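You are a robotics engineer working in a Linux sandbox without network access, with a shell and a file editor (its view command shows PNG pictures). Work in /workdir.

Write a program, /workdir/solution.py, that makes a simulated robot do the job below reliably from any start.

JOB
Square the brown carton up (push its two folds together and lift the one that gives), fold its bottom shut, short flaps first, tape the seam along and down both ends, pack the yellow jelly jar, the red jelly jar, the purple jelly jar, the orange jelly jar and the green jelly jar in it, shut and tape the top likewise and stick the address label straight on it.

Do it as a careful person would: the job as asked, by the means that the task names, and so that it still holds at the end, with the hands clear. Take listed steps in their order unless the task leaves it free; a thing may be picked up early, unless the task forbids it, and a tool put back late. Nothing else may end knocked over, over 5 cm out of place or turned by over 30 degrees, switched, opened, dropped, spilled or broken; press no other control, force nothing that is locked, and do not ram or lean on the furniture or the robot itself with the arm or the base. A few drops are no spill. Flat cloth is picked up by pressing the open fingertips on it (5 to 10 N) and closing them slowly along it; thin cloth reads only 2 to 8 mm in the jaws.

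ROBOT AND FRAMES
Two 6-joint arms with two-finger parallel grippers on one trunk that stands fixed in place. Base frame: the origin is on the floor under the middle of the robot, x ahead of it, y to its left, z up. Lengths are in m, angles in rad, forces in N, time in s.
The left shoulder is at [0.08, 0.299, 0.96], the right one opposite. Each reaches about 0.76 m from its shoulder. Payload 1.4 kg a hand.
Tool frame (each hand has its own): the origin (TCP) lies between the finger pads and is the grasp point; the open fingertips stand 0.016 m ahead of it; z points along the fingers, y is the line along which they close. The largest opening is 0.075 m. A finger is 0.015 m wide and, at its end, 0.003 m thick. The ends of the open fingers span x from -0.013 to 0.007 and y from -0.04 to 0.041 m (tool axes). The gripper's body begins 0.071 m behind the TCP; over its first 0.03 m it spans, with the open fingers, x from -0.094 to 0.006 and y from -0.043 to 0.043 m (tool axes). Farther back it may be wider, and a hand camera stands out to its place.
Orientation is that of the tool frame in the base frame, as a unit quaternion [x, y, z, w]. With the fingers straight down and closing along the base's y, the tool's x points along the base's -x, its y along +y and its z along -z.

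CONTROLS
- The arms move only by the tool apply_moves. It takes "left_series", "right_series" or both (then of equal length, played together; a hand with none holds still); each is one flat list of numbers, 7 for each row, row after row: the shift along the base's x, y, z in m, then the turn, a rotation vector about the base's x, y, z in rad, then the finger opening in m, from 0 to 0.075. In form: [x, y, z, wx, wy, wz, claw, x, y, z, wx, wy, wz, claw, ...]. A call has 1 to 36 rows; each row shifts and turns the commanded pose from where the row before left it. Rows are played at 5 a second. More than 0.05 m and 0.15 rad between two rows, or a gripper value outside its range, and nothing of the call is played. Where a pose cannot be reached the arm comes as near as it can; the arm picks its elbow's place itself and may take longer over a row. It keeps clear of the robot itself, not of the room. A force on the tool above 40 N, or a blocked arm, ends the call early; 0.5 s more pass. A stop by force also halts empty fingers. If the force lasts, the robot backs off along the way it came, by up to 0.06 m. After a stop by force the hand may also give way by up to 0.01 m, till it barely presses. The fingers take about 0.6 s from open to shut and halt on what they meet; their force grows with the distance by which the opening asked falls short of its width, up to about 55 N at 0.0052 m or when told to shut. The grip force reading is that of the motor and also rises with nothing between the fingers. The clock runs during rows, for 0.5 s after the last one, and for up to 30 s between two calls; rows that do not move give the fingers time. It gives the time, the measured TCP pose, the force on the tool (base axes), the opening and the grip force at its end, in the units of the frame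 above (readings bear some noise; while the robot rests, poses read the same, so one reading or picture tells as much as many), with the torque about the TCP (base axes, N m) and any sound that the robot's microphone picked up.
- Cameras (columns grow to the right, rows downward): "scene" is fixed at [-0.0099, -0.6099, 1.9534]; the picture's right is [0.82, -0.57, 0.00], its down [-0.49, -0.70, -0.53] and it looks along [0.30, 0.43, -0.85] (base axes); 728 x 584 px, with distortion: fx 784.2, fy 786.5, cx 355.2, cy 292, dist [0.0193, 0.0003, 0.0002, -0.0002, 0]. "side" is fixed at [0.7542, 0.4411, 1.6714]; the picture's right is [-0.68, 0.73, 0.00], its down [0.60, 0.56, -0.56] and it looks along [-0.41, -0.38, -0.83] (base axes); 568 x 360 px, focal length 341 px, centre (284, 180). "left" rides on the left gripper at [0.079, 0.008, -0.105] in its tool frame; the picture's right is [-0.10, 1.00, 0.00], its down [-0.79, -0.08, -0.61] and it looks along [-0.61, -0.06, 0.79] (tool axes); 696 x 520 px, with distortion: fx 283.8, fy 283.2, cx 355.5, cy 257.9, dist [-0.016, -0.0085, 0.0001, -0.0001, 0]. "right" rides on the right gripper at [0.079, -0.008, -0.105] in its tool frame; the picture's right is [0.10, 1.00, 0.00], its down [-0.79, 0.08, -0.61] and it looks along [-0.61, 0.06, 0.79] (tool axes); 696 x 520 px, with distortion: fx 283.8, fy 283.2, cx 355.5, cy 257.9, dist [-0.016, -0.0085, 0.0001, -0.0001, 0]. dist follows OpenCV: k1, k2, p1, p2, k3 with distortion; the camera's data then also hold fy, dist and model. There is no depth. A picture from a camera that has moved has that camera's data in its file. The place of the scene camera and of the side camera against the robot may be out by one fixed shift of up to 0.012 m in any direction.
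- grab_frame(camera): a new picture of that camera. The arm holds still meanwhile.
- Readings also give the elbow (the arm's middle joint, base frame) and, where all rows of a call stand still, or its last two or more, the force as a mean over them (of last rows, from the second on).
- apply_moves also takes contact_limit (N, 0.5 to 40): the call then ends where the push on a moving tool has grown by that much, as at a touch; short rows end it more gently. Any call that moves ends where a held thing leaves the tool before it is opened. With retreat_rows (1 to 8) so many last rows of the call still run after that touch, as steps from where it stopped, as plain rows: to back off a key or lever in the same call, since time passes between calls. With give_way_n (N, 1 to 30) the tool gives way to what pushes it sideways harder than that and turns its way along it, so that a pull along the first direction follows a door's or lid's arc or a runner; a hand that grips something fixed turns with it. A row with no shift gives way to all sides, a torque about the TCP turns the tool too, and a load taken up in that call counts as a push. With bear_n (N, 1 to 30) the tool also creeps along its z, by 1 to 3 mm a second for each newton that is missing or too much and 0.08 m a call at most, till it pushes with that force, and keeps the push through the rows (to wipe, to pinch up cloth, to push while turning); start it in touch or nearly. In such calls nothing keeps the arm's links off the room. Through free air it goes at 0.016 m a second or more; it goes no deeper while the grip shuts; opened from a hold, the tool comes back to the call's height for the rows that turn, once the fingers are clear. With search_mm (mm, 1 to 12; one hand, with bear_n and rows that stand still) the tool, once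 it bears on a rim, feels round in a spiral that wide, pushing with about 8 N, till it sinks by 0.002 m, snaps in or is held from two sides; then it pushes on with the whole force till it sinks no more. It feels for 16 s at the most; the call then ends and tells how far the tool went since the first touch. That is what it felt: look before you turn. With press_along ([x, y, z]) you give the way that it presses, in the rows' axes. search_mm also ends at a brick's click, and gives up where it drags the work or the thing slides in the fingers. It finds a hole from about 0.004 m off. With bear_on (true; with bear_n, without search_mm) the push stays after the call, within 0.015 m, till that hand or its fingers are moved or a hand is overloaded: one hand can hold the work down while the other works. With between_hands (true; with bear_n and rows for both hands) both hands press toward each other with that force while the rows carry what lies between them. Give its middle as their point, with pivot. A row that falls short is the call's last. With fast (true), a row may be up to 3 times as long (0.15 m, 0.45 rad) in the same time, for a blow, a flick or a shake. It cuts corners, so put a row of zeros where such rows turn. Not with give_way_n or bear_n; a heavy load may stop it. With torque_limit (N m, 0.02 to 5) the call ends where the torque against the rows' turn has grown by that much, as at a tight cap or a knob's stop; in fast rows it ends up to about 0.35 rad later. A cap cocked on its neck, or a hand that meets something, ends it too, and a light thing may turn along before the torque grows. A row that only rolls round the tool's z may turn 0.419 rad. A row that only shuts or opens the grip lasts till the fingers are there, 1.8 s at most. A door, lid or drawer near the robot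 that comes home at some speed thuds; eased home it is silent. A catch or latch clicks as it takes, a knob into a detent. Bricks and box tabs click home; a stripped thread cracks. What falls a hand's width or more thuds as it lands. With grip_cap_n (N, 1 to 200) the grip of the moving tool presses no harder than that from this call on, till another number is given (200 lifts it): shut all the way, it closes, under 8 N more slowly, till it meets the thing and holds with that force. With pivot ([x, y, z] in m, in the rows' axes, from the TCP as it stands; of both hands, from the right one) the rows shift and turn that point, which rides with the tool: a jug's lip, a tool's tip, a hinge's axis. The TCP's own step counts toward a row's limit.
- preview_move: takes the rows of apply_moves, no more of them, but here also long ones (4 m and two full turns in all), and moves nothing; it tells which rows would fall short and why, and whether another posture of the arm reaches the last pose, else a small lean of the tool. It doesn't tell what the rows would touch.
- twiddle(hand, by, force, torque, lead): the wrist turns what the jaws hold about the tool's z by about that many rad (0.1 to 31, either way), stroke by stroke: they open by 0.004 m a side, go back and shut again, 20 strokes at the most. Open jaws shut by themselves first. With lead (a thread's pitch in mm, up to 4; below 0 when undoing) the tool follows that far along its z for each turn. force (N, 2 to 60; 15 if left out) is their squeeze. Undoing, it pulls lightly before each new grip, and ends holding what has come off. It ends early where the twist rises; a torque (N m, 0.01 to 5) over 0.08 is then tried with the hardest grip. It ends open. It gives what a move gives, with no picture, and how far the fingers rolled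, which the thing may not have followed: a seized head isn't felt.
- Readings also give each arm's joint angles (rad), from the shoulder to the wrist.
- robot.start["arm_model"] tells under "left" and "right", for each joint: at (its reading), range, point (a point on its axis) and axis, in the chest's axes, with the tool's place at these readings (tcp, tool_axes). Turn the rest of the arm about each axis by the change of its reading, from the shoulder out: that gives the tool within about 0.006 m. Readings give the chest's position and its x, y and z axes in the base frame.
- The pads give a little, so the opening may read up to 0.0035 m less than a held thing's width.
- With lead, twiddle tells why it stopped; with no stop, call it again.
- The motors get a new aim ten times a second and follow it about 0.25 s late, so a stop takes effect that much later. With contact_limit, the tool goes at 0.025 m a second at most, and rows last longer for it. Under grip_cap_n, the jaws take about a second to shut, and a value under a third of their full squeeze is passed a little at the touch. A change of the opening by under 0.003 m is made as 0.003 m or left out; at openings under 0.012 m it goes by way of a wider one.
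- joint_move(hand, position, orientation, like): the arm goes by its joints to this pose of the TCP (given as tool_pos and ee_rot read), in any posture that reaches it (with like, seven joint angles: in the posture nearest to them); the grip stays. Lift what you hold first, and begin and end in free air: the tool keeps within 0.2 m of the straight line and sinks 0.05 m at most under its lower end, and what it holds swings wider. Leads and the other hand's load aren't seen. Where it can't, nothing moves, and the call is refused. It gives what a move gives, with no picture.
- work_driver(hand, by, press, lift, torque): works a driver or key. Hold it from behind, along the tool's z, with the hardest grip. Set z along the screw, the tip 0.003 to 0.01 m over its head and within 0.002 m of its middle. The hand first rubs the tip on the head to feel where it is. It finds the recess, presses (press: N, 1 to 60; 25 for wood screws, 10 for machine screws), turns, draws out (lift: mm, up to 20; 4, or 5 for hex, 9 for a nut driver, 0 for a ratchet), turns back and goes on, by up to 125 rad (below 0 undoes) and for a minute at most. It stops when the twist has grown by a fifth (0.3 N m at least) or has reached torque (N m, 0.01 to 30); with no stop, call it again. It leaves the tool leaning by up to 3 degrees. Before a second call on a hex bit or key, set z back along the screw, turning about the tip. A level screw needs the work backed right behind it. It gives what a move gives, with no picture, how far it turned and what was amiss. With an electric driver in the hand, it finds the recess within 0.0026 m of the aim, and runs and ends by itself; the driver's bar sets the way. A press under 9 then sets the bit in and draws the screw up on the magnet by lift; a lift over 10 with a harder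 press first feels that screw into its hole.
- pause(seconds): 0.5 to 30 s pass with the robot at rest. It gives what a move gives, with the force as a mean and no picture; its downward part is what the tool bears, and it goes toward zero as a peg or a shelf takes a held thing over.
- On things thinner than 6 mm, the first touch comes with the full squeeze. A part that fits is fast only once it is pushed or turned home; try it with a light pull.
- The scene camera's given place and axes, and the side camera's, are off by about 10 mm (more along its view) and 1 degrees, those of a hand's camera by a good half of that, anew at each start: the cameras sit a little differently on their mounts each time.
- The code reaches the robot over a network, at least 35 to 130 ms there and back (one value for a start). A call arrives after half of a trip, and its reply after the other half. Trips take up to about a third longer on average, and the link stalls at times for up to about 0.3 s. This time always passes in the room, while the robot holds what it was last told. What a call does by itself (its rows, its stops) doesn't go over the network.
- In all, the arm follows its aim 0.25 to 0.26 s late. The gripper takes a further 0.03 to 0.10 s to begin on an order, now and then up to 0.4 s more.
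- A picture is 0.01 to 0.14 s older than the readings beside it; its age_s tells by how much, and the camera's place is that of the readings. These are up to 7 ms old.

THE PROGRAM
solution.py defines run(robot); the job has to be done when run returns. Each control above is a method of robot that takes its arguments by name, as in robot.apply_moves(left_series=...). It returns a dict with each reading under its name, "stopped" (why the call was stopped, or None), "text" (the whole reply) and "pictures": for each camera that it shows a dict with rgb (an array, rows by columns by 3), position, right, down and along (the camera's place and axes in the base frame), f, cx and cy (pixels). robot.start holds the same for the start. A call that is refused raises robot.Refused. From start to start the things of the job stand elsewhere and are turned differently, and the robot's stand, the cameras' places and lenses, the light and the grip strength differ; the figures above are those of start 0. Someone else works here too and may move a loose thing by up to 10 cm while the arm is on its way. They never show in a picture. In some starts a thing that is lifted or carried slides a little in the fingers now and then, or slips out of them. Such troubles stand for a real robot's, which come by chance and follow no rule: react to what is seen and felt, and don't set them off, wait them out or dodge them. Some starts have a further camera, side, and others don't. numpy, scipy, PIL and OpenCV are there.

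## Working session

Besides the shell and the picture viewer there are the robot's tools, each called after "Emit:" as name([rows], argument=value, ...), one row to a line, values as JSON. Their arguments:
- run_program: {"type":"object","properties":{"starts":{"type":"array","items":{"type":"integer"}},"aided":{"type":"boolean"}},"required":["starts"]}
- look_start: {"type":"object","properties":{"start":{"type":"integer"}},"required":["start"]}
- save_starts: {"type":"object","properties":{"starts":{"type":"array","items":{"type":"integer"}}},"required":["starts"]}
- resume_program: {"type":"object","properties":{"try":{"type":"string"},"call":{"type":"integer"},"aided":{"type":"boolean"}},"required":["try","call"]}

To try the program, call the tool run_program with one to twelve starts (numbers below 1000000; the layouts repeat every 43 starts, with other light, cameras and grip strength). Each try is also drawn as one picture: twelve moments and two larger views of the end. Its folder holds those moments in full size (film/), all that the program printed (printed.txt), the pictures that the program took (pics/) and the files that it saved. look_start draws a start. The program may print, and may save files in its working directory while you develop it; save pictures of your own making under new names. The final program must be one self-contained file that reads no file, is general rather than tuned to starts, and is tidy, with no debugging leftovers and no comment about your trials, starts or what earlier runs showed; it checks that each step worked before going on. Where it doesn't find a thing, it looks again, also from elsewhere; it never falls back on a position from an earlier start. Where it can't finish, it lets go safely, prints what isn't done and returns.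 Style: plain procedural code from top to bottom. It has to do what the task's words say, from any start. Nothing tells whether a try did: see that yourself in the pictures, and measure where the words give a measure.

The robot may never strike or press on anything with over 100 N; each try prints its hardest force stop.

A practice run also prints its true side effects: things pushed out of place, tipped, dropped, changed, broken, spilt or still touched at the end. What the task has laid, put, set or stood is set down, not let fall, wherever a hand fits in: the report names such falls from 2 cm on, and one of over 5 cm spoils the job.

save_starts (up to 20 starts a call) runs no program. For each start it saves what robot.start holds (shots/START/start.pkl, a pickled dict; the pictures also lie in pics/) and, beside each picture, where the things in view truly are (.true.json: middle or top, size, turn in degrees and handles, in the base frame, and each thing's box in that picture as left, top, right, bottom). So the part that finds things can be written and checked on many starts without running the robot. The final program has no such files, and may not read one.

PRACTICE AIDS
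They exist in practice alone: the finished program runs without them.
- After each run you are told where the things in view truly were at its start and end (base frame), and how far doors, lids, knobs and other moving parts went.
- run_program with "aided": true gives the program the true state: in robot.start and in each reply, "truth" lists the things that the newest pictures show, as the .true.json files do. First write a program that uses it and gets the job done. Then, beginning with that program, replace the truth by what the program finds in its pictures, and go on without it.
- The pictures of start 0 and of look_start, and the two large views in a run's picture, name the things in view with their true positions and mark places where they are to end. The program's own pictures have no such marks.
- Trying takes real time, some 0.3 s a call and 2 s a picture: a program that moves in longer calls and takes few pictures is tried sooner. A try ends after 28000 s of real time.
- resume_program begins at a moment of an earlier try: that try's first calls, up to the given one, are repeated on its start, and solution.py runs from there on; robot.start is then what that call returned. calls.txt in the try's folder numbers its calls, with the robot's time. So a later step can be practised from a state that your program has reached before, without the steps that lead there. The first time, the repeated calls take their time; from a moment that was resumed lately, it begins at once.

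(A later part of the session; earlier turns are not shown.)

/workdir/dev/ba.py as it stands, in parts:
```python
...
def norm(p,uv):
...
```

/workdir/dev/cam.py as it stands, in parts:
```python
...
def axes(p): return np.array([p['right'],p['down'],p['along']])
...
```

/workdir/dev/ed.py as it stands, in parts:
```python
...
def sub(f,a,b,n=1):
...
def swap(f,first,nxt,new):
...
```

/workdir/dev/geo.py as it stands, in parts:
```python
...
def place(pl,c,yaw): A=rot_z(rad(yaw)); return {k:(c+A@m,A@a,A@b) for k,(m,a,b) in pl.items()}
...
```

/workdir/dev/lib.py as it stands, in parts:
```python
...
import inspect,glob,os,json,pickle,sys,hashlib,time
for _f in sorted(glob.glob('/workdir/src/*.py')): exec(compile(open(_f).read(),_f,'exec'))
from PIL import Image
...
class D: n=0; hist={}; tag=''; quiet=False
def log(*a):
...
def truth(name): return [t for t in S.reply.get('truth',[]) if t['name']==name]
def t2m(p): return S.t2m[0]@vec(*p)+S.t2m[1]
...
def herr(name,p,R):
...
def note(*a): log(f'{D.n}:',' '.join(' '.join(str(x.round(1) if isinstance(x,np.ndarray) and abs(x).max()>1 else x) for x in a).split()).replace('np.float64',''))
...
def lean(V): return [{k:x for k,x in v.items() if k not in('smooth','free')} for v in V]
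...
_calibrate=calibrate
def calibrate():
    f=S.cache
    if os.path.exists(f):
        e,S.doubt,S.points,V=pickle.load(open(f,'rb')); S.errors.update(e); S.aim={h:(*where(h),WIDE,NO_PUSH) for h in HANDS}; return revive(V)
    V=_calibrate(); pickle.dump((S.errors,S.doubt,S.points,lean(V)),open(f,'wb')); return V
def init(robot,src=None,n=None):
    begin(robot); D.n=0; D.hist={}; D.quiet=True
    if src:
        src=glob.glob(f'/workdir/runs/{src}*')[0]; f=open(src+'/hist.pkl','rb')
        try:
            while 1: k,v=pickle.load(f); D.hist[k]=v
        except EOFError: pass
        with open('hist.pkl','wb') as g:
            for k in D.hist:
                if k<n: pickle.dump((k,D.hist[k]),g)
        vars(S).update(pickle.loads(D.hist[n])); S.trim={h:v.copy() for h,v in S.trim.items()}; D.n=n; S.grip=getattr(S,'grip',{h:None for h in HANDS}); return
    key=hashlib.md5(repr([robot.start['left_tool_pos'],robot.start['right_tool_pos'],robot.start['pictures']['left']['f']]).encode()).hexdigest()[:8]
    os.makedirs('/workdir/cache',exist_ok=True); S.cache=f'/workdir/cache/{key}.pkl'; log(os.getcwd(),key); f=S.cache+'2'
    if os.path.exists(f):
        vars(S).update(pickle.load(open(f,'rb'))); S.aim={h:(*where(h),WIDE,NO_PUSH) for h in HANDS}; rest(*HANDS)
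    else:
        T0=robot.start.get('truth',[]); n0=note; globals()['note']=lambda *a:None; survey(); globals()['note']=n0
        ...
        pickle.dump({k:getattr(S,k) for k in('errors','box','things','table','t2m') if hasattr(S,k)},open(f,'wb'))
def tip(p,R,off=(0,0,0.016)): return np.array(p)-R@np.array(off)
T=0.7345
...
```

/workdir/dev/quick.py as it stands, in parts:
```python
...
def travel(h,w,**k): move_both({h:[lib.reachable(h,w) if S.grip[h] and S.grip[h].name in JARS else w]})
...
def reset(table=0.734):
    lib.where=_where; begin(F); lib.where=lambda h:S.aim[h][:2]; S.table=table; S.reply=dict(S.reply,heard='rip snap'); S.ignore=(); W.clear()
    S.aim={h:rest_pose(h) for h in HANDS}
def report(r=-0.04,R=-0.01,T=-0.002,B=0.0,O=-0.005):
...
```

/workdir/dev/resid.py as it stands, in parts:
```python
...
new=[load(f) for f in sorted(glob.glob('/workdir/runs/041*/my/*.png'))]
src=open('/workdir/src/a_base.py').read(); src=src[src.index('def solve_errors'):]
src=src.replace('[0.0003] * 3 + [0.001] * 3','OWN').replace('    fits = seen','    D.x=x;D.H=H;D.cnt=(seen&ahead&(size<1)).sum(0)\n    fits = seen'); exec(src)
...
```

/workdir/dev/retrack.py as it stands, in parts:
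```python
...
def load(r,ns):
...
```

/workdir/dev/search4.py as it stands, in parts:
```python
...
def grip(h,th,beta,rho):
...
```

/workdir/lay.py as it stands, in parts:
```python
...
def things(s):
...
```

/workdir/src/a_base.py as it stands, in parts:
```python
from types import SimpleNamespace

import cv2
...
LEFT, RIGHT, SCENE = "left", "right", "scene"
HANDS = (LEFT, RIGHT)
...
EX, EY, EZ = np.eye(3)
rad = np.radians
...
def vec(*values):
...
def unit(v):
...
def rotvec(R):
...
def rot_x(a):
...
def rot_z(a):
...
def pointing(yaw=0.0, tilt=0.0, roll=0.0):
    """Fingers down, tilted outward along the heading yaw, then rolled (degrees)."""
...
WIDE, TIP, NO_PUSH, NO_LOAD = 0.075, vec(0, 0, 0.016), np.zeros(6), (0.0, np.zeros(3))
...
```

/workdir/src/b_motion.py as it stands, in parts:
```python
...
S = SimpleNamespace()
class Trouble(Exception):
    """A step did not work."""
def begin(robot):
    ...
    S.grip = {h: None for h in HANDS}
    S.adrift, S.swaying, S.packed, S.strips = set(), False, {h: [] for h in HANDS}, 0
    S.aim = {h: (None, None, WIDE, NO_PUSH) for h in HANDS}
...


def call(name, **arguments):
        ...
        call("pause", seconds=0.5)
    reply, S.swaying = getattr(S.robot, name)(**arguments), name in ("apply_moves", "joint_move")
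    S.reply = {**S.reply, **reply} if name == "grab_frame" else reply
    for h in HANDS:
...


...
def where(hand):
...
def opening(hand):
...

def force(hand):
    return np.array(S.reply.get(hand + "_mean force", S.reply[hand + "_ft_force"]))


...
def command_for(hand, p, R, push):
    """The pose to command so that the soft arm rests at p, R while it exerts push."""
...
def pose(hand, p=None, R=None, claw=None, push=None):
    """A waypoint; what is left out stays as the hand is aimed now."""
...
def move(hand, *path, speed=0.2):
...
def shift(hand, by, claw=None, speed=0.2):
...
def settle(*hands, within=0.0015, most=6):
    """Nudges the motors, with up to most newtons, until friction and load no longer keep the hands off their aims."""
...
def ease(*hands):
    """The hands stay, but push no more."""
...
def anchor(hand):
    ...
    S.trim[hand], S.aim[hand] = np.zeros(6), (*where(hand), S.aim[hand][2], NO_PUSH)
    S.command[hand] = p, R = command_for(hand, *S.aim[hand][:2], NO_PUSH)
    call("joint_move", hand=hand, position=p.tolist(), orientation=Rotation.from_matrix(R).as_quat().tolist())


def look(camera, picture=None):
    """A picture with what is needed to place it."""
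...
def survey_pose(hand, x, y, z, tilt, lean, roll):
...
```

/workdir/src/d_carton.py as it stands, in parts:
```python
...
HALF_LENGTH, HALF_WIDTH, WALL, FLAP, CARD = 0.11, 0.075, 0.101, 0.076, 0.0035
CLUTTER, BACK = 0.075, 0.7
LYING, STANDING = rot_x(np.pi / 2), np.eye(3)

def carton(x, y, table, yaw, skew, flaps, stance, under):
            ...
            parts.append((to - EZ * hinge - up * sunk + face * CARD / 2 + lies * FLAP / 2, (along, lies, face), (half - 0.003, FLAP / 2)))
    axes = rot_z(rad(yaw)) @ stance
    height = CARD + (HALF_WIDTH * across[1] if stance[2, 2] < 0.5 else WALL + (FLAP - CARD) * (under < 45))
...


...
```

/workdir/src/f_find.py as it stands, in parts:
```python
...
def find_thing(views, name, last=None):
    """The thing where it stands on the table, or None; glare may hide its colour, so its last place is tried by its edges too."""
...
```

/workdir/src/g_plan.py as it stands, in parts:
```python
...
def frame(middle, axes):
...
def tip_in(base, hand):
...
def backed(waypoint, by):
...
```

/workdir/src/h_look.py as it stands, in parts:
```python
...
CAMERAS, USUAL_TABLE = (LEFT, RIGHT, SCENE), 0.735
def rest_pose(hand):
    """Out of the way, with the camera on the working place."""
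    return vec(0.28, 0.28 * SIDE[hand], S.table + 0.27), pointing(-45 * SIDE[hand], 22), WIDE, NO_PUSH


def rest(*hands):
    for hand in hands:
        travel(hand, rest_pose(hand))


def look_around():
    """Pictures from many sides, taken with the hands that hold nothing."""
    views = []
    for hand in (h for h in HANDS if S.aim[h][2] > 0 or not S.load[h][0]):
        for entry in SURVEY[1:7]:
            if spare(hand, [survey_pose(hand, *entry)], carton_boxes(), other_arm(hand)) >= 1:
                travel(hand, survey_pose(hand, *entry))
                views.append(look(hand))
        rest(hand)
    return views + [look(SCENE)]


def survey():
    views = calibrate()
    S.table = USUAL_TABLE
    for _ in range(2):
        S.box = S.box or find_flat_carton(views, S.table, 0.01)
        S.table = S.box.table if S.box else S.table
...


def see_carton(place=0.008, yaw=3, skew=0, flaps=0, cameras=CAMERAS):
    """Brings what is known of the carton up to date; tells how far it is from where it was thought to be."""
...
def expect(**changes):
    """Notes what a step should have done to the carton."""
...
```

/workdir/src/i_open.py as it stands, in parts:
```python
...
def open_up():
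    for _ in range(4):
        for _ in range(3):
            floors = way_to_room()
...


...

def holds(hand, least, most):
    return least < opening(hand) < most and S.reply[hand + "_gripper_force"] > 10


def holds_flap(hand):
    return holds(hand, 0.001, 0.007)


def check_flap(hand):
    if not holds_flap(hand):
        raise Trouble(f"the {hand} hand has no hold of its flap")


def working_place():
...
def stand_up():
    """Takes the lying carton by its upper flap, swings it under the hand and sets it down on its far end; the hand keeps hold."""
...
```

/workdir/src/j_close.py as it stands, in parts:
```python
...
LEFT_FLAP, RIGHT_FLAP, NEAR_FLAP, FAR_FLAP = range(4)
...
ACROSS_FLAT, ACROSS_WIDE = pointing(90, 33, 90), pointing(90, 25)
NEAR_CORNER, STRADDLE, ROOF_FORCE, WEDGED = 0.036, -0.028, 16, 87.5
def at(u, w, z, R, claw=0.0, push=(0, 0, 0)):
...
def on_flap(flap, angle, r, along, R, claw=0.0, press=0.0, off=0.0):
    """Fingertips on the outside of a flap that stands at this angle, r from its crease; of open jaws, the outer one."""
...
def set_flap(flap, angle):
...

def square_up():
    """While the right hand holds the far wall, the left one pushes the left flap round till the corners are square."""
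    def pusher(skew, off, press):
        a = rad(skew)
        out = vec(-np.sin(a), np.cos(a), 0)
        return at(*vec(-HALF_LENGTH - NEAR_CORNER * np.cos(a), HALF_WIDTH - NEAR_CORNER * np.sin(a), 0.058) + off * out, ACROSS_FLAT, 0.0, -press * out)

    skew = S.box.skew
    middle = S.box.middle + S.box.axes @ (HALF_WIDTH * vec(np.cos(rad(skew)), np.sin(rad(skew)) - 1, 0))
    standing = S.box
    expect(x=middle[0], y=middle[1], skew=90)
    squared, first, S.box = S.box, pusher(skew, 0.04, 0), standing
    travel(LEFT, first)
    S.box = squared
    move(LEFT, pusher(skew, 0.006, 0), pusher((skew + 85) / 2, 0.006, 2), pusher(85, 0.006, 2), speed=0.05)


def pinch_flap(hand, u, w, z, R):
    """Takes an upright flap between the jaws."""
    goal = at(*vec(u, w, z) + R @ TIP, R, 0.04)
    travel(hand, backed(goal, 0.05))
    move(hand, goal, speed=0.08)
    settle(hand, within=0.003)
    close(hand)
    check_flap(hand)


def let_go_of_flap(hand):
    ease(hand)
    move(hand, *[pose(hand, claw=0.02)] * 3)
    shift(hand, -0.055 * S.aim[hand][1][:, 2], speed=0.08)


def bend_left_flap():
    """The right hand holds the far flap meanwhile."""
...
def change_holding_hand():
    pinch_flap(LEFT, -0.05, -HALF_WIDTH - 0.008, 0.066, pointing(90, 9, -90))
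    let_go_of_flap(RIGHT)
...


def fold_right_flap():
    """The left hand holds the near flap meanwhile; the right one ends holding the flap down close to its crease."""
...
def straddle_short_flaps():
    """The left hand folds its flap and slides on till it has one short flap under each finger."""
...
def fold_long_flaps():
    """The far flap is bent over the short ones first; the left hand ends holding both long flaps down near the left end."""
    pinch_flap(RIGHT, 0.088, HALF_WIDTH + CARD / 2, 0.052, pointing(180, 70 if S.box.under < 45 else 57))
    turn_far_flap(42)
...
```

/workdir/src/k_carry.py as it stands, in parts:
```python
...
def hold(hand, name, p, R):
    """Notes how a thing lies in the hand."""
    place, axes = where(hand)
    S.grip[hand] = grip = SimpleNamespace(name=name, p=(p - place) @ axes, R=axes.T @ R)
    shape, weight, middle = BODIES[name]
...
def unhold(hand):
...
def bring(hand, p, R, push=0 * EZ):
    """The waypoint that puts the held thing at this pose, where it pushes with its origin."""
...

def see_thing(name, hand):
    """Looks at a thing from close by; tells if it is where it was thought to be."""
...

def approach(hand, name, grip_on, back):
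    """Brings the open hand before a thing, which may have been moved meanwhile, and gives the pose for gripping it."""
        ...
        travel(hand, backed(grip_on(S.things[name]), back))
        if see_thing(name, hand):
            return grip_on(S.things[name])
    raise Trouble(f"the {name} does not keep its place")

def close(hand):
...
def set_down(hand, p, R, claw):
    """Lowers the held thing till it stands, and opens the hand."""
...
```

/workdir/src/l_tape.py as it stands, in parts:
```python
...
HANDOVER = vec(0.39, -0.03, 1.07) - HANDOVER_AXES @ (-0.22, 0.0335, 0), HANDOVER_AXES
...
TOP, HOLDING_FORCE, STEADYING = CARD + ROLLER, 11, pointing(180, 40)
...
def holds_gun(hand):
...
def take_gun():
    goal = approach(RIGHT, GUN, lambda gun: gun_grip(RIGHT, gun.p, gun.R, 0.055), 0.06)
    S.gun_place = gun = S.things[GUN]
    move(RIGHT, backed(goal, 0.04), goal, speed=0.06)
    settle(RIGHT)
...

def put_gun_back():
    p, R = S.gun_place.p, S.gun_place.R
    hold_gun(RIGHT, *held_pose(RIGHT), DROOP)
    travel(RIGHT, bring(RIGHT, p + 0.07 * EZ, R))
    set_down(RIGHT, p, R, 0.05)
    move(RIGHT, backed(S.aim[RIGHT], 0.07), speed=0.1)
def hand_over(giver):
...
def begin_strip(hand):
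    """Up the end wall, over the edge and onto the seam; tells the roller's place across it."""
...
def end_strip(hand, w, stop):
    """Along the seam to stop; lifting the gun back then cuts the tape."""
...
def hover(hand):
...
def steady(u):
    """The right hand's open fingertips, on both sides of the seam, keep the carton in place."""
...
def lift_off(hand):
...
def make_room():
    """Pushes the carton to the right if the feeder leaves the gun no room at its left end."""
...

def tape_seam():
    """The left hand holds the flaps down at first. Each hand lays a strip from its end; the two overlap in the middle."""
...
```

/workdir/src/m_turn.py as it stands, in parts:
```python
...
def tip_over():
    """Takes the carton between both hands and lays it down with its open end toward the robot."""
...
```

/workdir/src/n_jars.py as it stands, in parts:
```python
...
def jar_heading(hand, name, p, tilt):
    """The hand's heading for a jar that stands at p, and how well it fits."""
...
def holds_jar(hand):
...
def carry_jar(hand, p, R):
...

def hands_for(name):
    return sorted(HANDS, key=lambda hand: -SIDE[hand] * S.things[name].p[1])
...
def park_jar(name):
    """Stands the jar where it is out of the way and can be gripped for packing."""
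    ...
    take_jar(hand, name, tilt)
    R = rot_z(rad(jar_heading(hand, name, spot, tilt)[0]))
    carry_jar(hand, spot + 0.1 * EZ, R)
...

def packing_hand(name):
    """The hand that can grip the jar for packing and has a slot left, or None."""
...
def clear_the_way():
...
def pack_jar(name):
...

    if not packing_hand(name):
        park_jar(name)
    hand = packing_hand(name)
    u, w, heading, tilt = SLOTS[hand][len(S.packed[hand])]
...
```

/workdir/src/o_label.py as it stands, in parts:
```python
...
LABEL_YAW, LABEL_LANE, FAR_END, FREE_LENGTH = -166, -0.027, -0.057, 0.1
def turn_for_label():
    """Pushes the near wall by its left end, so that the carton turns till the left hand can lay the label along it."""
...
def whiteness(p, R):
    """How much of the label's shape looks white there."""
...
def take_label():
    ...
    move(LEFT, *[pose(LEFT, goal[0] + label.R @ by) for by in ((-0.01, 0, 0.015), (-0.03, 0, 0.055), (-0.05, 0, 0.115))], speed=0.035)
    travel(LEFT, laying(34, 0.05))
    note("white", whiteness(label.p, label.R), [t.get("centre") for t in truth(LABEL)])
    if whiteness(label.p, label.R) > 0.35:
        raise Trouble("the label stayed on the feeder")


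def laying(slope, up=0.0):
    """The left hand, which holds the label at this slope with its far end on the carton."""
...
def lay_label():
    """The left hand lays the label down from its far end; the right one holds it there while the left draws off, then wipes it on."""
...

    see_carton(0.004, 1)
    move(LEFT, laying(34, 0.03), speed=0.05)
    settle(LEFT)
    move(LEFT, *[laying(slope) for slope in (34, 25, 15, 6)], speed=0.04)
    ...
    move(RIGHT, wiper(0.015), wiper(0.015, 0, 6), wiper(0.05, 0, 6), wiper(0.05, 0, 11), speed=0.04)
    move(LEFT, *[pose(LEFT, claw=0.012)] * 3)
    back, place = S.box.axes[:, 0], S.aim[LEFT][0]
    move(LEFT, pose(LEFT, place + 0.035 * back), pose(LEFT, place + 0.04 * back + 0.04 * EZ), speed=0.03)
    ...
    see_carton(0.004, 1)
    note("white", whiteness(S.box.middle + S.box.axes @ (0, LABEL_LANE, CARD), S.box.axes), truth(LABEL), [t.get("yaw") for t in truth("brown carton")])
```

```bash
cd /workdir && python3 - <<'E'
import sys; sys.path.insert(0,'dev')
from ed import *
B='src/b_motion.py'
sub(B,'''    reply, S.swaying = getattr(S.robot, name)(**arguments), name in ("apply_moves", "joint_move")
''','''    try:
        reply = getattr(S.robot, name)(**arguments)
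    except S.robot.Refused as refusal:
        raise Trouble(f"the robot refused a call ({refusal})")
    S.swaying = name in ("apply_moves", "joint_move")
''')
sub(B,'''    S.command[hand] = p, R = command_for(hand, *S.aim[hand][:2], NO_PUSH)
    call("joint_move", hand=hand, position=p.tolist(), orientation=Rotation.from_matrix(R).as_quat().tolist())
''','''    p, R = command_for(hand, *S.aim[hand][:2], NO_PUSH)
    with suppress(Trouble):
        call("joint_move", hand=hand, position=p.tolist(), orientation=Rotation.from_matrix(R).as_quat().tolist())
        S.command[hand] = p, R
''')
sub('src/a_base.py','from types import SimpleNamespace\n','from contextlib import suppress\nfrom types import SimpleNamespace\n')
sub(B,'def force(hand):','''def holds(hand, least, most):
    return least < opening(hand) < most and S.reply[hand + "_gripper_force"] > 10


def holds_flap(hand):
    return holds(hand, 0.001, 0.007)


def busy(hand):
    return S.grip[hand] or S.aim[hand][3].any() or holds_flap(hand)


def force(hand):''')
O='src/i_open.py'
swap(O,'def holds(hand','def check_flap','')
H='src/h_look.py'
sub(H,'for hand in (h for h in HANDS if S.aim[h][2] > 0 or not S.load[h][0]):','for hand in (h for h in HANDS if not busy(h)):')
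sub(H,'''                travel(hand, survey_pose(hand, *entry))
                views.append(look(hand))
''','''                with suppress(Trouble):
                    travel(hand, survey_pose(hand, *entry))
                    views.append(look(hand))
''')
K='src/k_carry.py'
sub(K,'''    S.grip[hand] = grip = SimpleNamespace(name=name, p=(p - place) @ axes, R=axes.T @ R)''','''    S.grip[hand] = grip = SimpleNamespace(name=name, p=(p - place) @ axes, R=axes.T @ R)''')
sub(K,'''    for _ in range(4):
        travel(hand, backed''','''    if name not in S.things:
        seek(name)
    for _ in range(4):
        travel(hand, backed''')
swap(K,'def see_thing(','def approach(','''def seek(name):
    found = find_thing(look_around(), name)
    if not found:
        raise Trouble(f"the {name} is not to be seen")
    S.things[name] = found


def see_thing(name, hand):
    """Looks at a thing from close by; tells if it is where it was thought to be."""
    old = S.things.pop(name)
    found = find_thing([look(hand), look(SCENE)], name, old)
    if not found:
        seek(name)
        return False
    S.things[name] = found
    note("thing", name, herr(name, found.p, found.R))
    return np.linalg.norm(found.p - old.p) + 0.15 * np.linalg.norm(rotvec(found.R @ old.R.T)) < 0.015


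''')
sub(K,'''        if see_thing(name, hand):
''','''        if see_thing(name, hand):
            S.taken_from[name] = S.things[name]
''')
sub(B,'S.adrift, S.swaying, S.packed, S.strips = set(), False, {h: [] for h in HANDS}, 0','S.adrift, S.swaying, S.taken_from, S.packed, S.strips = set(), False, {}, {h: [] for h in HANDS}, 0')
T='src/l_tape.py'
sub(T,'    S.gun_place = gun = S.things[GUN]\n','    gun = S.things[GUN]\n')
sub(T,'p, R = S.gun_place.p, S.gun_place.R','p, R = S.taken_from[GUN].p, S.taken_from[GUN].R')
sub(T,'''def put_gun_back():
''','''def put_gun_back():
    if S.grip[LEFT]:
        hand_over(LEFT)
        rest(LEFT)
''')
swap(T,'def tape_seam():',None,'''def tape_right_half():
    """The left hand holds the flaps down meanwhile."""
    take_gun()
    hover(RIGHT)
    see_carton(0.003, 1)
    end_strip(RIGHT, begin_strip(RIGHT), 0.012)


def tape_left_half():
    """The left hand lays a strip from its end till it overlaps the first one; the right hand keeps the carton in place."""
    if not S.grip[RIGHT]:
        take_gun()
    travel(RIGHT, bring(RIGHT, *HANDOVER))
    make_room()
    hand_over(RIGHT)
    hover(LEFT)
    travel(RIGHT, at(0.025, 0, 0.05, STEADYING, 0.04))
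    see_carton(0.005, 2)
    steady(0.025)
    w = begin_strip(LEFT)
    ease(RIGHT)
    shift(RIGHT, 0.014 * EZ)
    steady(0.088)
    end_strip(LEFT, w, -0.048)
''')
C='src/j_close.py'
swap(C,'def square_up():','def let_go_of_flap','''def square_up():
    """While the right hand holds the far wall, the left one pushes the left flap round till the corners are square."""
    def pusher(skew, off, press):
        a = rad(skew)
        out = vec(-np.sin(a), np.cos(a), 0)
        return on(squared, vec(-HALF_LENGTH - NEAR_CORNER * np.cos(a), HALF_WIDTH - NEAR_CORNER * np.sin(a), 0.058) + off * out, ACROSS_FLAT, 0.0, -press * out)

    skew = S.box.skew
    squared = frame(S.box.middle + S.box.axes @ (HALF_WIDTH * vec(np.cos(rad(skew)), np.sin(rad(skew)) - 1, 0)), S.box.axes)
    travel(LEFT, pusher(skew, 0.04, 0))
    move(LEFT, pusher(skew, 0.006, 0), pusher((skew + 85) / 2, 0.006, 2), pusher(85, 0.006, 2), speed=0.05)
    expect(x=squared.middle[0], y=squared.middle[1], skew=90)


def pinch_flap(hand, flap, u, r, R):
    """Takes a long flap between the jaws, r from its crease; R is the hand's turn for an upright flap."""
    for _ in range(3):
        side, skew = (1 if flap == FAR_FLAP else -1), rad(S.box.skew)
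        bent = rot_x(side * rad(S.box.flaps[flap]))
        crease = vec(u + side * HALF_WIDTH * np.cos(skew), side * (HALF_WIDTH * np.sin(skew) + CARD / 2), 0)
        goal = at(*crease + bent @ (r * EZ + R @ TIP), bent @ R, 0.04)
        travel(hand, backed(goal, 0.05))
        move(hand, goal, speed=0.08)
        settle(hand, within=0.003)
        close(hand)
        if holds_flap(hand):
            return
        let_go_of_flap(hand)
        see_carton(0.01, 4, 3, 6)
    raise Trouble("a flap was missed")


''')
sub(C,'pinch_flap(LEFT, -0.05, -HALF_WIDTH - 0.008, 0.066, pointing(90, 9, -90))','pinch_flap(LEFT, NEAR_FLAP, -0.05, 0.066, pointing(90, 9, -90))')
sub(C,'pinch_flap(RIGHT, 0.088, HALF_WIDTH + CARD / 2, 0.052, pointing','pinch_flap(RIGHT, FAR_FLAP, 0.088, 0.052, pointing')
open('src/p_job.py','w').write('''

# ---------------------------------------------------------------- after a trouble

def back_off(hand):
    """Takes the hand off the work; it lets go of all but a thing that it carries."""
    if S.grip[hand] and not (holds_gun(hand) or holds_jar(hand)):
        unhold(hand)
    ease(hand)
    if not S.grip[hand] and holds(hand, -1, 1):
        move(hand, *[pose(hand, claw=opening(hand) + 0.015)] * 3)
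    p, R = where(hand)
    inside = S.box and S.box.stance is STANDING and (abs(tip_in(S.box, hand)[:2]) < (HALF_LENGTH, HALF_WIDTH)).all()
    if inside or S.grip[hand]:
        shift(hand, max(0.08, S.box.middle[2] + 0.13 - p[2]) * EZ, speed=0.08)
    else:
        shift(hand, 0.06 * unit(EZ - 2 * R[:, 2]), speed=0.08)


def put_back(hand):
    if S.grip[hand].name == GUN:
        put_gun_back()
    else:
        stand_jar(hand, S.taken_from[S.grip[hand].name].p)


def withdraw(hands):
    """Empties the hands and takes them out of the way, as far as that can be done."""
    for hand in hands:
        with suppress(Trouble):
            back_off(hand)
    for hand in sorted(hands, key=lambda h: bool(S.grip[h])):
        with suppress(Trouble):
            if S.grip[hand]:
                put_back(hand)
            rest(hand)


def persist(step, *arguments, hands=HANDS):
    """Does a step; after a trouble it takes the hands away, looks at the carton again and tries anew."""
    for attempt in range(3):
        try:
            if attempt and S.box:
                see_carton(0.015, 6, 8 * (S.box.skew > 10), 15 * (S.box.stance is STANDING))
            return step(*arguments)
        except Trouble as trouble:
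            print(f"{step.__name__.replace('_', ' ')}: {trouble}")
            withdraw(hands)
    raise Trouble("a step failed three times")


# ---------------------------------------------------------------- the job

def square_carton():
    if S.box.skew < 25:
        clear_the_way()
        open_up()
    if S.box.stance is LYING:
        stand_up()


def fold_shut():
    if not holds_flap(RIGHT):
        pinch_flap(RIGHT, FAR_FLAP, 0.025, FLAP - 0.017, pointing(180, 40))
    if S.box.skew < 80:
        square_up()
    else:
        travel(LEFT, on_flap(LEFT_FLAP, S.box.flaps[LEFT_FLAP], 0.06, HALF_WIDTH - NEAR_CORNER, ACROSS_FLAT, off=0.03))
        see_carton(0.005, 2)
    bend_left_flap()
    change_holding_hand()
    fold_right_flap()
    straddle_short_flaps()
    fold_long_flaps()


def shut_and_tape():
    if not S.strips:
        fold_shut()
        persist(tape_right_half, hands=[RIGHT])
        S.strips = 1
        lift_off(LEFT)
        rest(LEFT)
    if S.strips == 1:
        tape_left_half()
        S.strips = 2
        lift_off(RIGHT)
        rest(RIGHT)
    if GUN not in S.things:
        put_gun_back()
    rest(RIGHT)
    see_carton(0.005, 2, 0, (0, 0, 8, 8))
    if min(S.box.flaps[2:]) < 78:
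        S.strips = 0
        raise Trouble("the tape does not hold the flaps")


def turn_over():
    if S.box.under < 45:
        tip_over()
    if S.box.stance is LYING:
        stand_up()
        let_go_of_flap(RIGHT)
    S.strips = 0
    expect(flaps=[0] * 4, skew=90)
    rest(RIGHT)


def stick_label():
    turn_for_label()
    take_label()
    lay_label()


def run(robot):
    begin(robot)
    steps = [("finding the things", survey), ("squaring the carton up", square_carton), ("shutting and taping the bottom", shut_and_tape),
             ("turning the carton over", turn_over), *[(f"packing the {name} jar", pack_jar, name) for name in JARS],
             ("shutting and taping the top", shut_and_tape), ("sticking the label on", stick_label)]
    for done, (title, *step) in enumerate(steps):
        note("STEP", title)
        try:
            persist(*step)
        except Trouble:
            print("Not done: " + ", ".join(title for title, *_ in steps[done:]))
            return
    print("The carton is packed, taped and labelled.")
''')
J='src/n_jars.py'
swap(J,'    R = rot_z(rad(jar_heading(hand, name, spot, tilt)[0]))','def packing_hand','''    stand_jar(hand, spot)
    rest(hand)


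''')
sub(J,'def hands_for(name):','''def stand_jar(hand, spot):
    """Sets the jar down on the table."""
    tilt = np.degrees(np.arctan2(S.grip[hand].R[2, 0], S.grip[hand].R[2, 2]) + np.pi) if 0 else np.degrees(np.arctan2(S.grip[hand].R[2, 0], -S.grip[hand].R[2, 2]))
    R = rot_z(rad(jar_heading(hand, S.grip[hand].name, spot, tilt)[0]))
    carry_jar(hand, spot + 0.1 * EZ, R)
    set_down(hand, spot, R, 0.07)
    move(hand, backed(S.aim[hand], 0.07), speed=0.1)


def hands_for(name):''')
sub(J,"np.degrees(np.arctan2(S.grip[hand].R[2, 0], S.grip[hand].R[2, 2]) + np.pi) if 0 else ","")
sub(J,'''    if not packing_hand(name):
        park_jar(name)
''','''    if name not in S.things:
        seek(name)
    if not packing_hand(name):
        park_jar(name)
''')
L='src/o_label.py'
sub(L,'''    note("white", whiteness(label.p, label.R), [t.get("centre") for t in truth(LABEL)])
    if whiteness(label.p, label.R) > 0.35:
        raise Trouble("the label stayed on the feeder")
''','''    if whiteness(label.p, label.R) > 0.35:
        raise Trouble("the label stayed on the feeder")
''')
swap(L,'    note("white", whiteness(S.box',None,'''    note("label", truth(LABEL), [t.get("yaw") for t in truth("brown carton")])
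    if whiteness(S.box.middle + S.box.axes @ (0, LABEL_LANE, CARD), S.box.axes) < 0.4:
        raise Trouble("the label is not on the carton")
''')
E
cd dev; python3 - <<'E'
from lib import *
for t in (-12,30):
    gR=pointing(0,t).T@np.eye(3); print(t,np.degrees(np.arctan2(gR[2,0],-gR[2,2])))
E
```

```text
-12 -12.0
30 29.999999999999996
```

```bash
cd /workdir && python3 - <<'E'
import sys; sys.path.insert(0,'dev')
from ed import *
import glob,re
sub('src/d_carton.py','LYING, STANDING = rot_x(np.pi / 2), np.eye(3)','LYING, STANDING = 90, 0')
sub('src/d_carton.py','rot_z(rad(yaw)) @ stance','rot_z(rad(yaw)) @ rot_x(rad(stance))')
for f in glob.glob('src/*.py')+['dev/post.py']:
    s=open(f).read(); t=re.sub(r'stance\[2, ?2\] ?< ?0?\.5','stance == LYING',s).replace('stance is ','stance == '); open(f,'w').write(t)
C='src/j_close.py'
swap(C,'def pinch_flap(','def let_go_of_flap','''def pinch_flap(hand, flap, u, r, R, outward=0):
    """Takes a long flap between the jaws, r from its crease, and holds it upright or bent outward by some degrees."""
    def grip(angle, claw):
        side, skew = (1 if flap == FAR_FLAP else -1), rad(S.box.skew)
        crease, bent = vec(u + side * HALF_WIDTH * np.cos(skew), side * (HALF_WIDTH * np.sin(skew) + CARD / 2), 0), rot_x(side * rad(angle))
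        return at(*crease + bent @ (r * EZ + R @ TIP), bent @ R, claw)

    for _ in range(3):
        angle = S.box.flaps[flap] - outward
        travel(hand, backed(grip(angle, 0.04), 0.05))
        move(hand, grip(angle, 0.04), speed=0.08)
        settle(hand, within=0.003)
        close(hand)
        if holds_flap(hand):
            if S.box.flaps[flap] > 5:
                move(hand, grip(-outward, 0.0), speed=0.04)
                set_flap(flap, 0)
            return
        let_go_of_flap(hand)
        see_carton(0.01, 4, 3, 6)
    raise Trouble("a flap was missed")


''')
sub(C,'0.066, pointing(90, 9, -90))','0.066, pointing(90, 4, -90), 5)')
P='src/p_job.py'
swap(P,'def run(robot):',None,'''STEPS = [("finding the things", survey), ("squaring the carton up", square_carton), ("shutting and taping the bottom", shut_and_tape),
         ("turning the carton over", turn_over), *[(f"packing the {name} jar", pack_jar, name) for name in JARS],
         ("shutting and taping the top", shut_and_tape), ("sticking the label on", stick_label)]


def run(robot):
    begin(robot)
    for done, (title, *step) in enumerate(STEPS):
        note("STEP", done, title)
        try:
            persist(*step)
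        except Trouble:
            print("Not done: " + ", ".join(title for title, *_ in STEPS[done:]))
            return
    print("The carton is packed, taped and labelled.")
''')
sub(P,'''    if S.grip[hand] and not (holds_gun(hand) or holds_jar(hand)):''','''    if S.grip[hand] and not (holds_gun(hand) or holds_jar(hand) or S.grip[hand].name == LABEL):''')
sub(P,'''    else:
        stand_jar(hand''','''    elif S.grip[hand].name in JARS:
        stand_jar(hand''')
sub(P,'''    turn_for_label()
    take_label()
''','''    if not S.grip[LEFT]:
        turn_for_label()
        take_label()
''')
sub(P,'except Trouble as trouble:','except (Trouble, ValueError) as trouble:')
L='src/o_label.py'
sub(L,'''    travel(LEFT, laying(34, 0.05))
    if whiteness(label.p, label.R) > 0.35:
        raise Trouble("the label stayed on the feeder")
''','''    travel(LEFT, laying(34, 0.05))
    if whiteness(label.p, label.R) > 0.35:
        raise Trouble("the label stayed on the feeder")
    hold(LEFT, LABEL, *where(LEFT))
    S.things["feeder"] = label
''')
sub(L,'''    see_carton(0.004, 1)
    move(LEFT, laying(34, 0.03), speed=0.05)
''','''    see_carton(0.004, 1)
    travel(LEFT, laying(34, 0.03), speed=0.1)
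''')
sub(L,'''    move(LEFT, *[pose(LEFT, claw=0.012)] * 3)
''','''    unhold(LEFT)
    move(LEFT, *[pose(LEFT, claw=0.012)] * 3)
''')
sub('src/h_look.py','def rest(*hands):\n    for hand in hands:\n        travel(hand, rest_pose(hand))','def rest(*hands):\n    for hand in hands:\n        travel(hand, pose(hand, *rest_pose(hand), 0.0 if S.grip[hand] else WIDE))')
sub('src/h_look.py',', pointing(-45 * SIDE[hand], 22), WIDE, NO_PUSH',', pointing(-45 * SIDE[hand], 22)')
sub('dev/quick.py','S.aim={h:rest_pose(h) for h in HANDS}','S.aim={h:(*rest_pose(h),WIDE,NO_PUSH) for h in HANDS}')
sub('src/h_look.py','''    views = calibrate()
    S.table = USUAL_TABLE
''','''    S.table = USUAL_TABLE
    views = calibrate()
''')
swap('dev/lib.py',"    key=hashlib.md5(","def tip(","""    fresh(robot); survey()
def fresh(robot):
    key=hashlib.md5(repr([robot.start['left_tool_pos'],robot.start['right_tool_pos'],robot.start['pictures']['left']['f']]).encode()).hexdigest()[:8]
    S.cache=f'/workdir/cache/{key}.pkl'; log(os.getcwd(),key)
_survey=survey
def survey():
    T0=S.robot.start.get('truth',[]); n0=note; sc=[]; globals()['note']=lambda *a:sc.append(a[1])
    try: _survey()
    finally: globals()['note']=n0; note('survey',*sc,np.degrees(S.errors[LEFT][:6]).round().astype(int),np.degrees(S.errors[RIGHT][:6]).round().astype(int))
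    P=np.array([t['centre'] for t in T0 if t['name'] in('jelly jar','address label') and 'centre' in t])
    if len(P)>2:
        M=np.array([t.p+EZ*0.032*(n!=LABEL) for n,t in S.things.items() if n!=GUN]); Q=M[cdist(P,M).argmin(1)]
        a,b=P-P.mean(0),Q-Q.mean(0); A=rot_z(np.arctan2(np.cross(a,b)[:,2].sum(),(a*b)[:,:2].sum())); S.t2m=(A,Q.mean(0)-A@P.mean(0)); note('t2m resid',(np.linalg.norm(P@A.T+S.t2m[1]-Q,axis=1)*1000).round())
STEPS[0]=(STEPS[0][0],survey)
def print(*a,**k):
    import builtins,traceback
    if not k and sys._getframe(1).f_code.co_filename.startswith('/workdir/src'):
        e=sys.exc_info(); log(f'{D.n}: TROUBLE' if e[1] else f'{D.n}:',*a,' < '.join(f'{f.name}:{f.lineno}' for f in traceback.extract_tb(e[2])[::-1]) if e[1] else '')
    builtins.print(*a,**k)
def job(robot,first=0,last=99):
    if first==0: begin(robot); D.n=0; D.hist={}; D.quiet=True; fresh(robot)
    for k,(title,*step) in list(enumerate(STEPS))[first:last]: note('STEP',k,title,round(S.reply['time_s']),round(time.time()-T00)); persist(*step)
    note('ALL DONE')
T00=time.time()
""")
sub('dev/lib.py',"    V=_calibrate(); pickle.dump((S.errors,S.doubt,S.points,lean(V)),open(f,'wb')); return V","    V=_calibrate(); pickle.dump((S.errors,S.doubt,S.points,lean(V)),open('survey.pkl','wb')); return V")
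sub('dev/lib.py',"    if os.path.exists(f):\n        e,S.doubt","    if os.path.exists(f) and type(S.robot).__name__=='Fake':\n        e,S.doubt")
open('build.py','w').write('''import glob,re,ast
s=''.join(open(f).read() for f in sorted(glob.glob('/workdir/src/*.py')))
s=''.join(l for l in s.splitlines(True) if not l.lstrip().startswith('note('))
ast.parse(s); assert not re.search(r'\\b(note|truth|tsum|herr|terr)\\(',s)
open('/workdir/solution.py','w').write(s); print(len(s.splitlines()),'lines; longest',max(map(len,s.splitlines())))
t=ast.parse(s); names=[n.id for n in ast.walk(t) if isinstance(n,ast.Name) and isinstance(n.ctx,ast.Load)]
defs=[n.name for n in t.body if isinstance(n,ast.FunctionDef)]+[x.id for n in t.body if isinstance(n,ast.Assign) for tg in n.targets for x in ast.walk(tg) if isinstance(x,ast.Name)]
print('unused',[d for d in defs if d not in names],'twice',{d for d in defs if defs.count(d)>1})
''')
E
python3 build.py; sed -i 's/^lib.see_carton=.*/lib.see_carton=lambda *a,**k:0; lib.see_thing=lambda *a,**k:True; lib.whiteness=lambda p,R:float(p[2]>0.83); lib.holds=lambda h,a,b:S.aim[h][2]<0.01 and (b>0.01 or sys._getframe(2).f_code.co_name not in ("busy","fold_shut") or S.box.under<45)/' dev/dry.py; dev/sol.sh "job(robot)"; V=1 python3 dev/dry.py | grep -E "STEP|FAIL|TROUB|end|\[r|DONE" | cut -c1-900; df -h /workdir | tail -1; du -sh runs
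```

```text
2170 lines; longest 165
unused ['force', 'run'] twice {'GUN', 'KINDS', 'LABEL'}
0: STEP 0 finding the things 0 0
0: STEP 1 squaring the carton up 4 62
0: STEP 2 shutting and taping the bottom 67 67
0: STEP 3 turning the carton over 347 82
0: STEP 4 packing the yellow jar 398 86
0: STEP 5 packing the red jar 425 88
0: STEP 6 packing the purple jar 455 89
0: STEP 7 packing the orange jar 481 90
0: STEP 8 packing the green jar 507 91
0: STEP 9 shutting and taping the top 537 93
0: STEP 10 sticking the label on 817 111
0: ALL DONE
end 0 875
travel.l[r0.04 ] travel.r[r0.04 ] together.r[r0.08 ] stand_up.r[r0.10 ] fold.r[r0.15 ] close.l[O-17 B-15] let_go_of_flap.r[r0.12 ] close.r[r0.12 O-17 B-15] fold_long_flaps.l[O-0 ] roll.r[O-5 ] roll.l[O-5 ] lift_off.l[r0.14 ] hand_over.l[O-17 ] hand_over.r[O-17 ] set_down.r[B-14] take_jar.l[r0.13 ] pack_jar.l[r0.04 ] set_down.l[B-14] take_jar.r[r0.04 ] pack_jar.r[r0.04 ] take_label.l[B-3]
/dev/vda        252G  4.2G   78G   6% /
2.2G	runs
```

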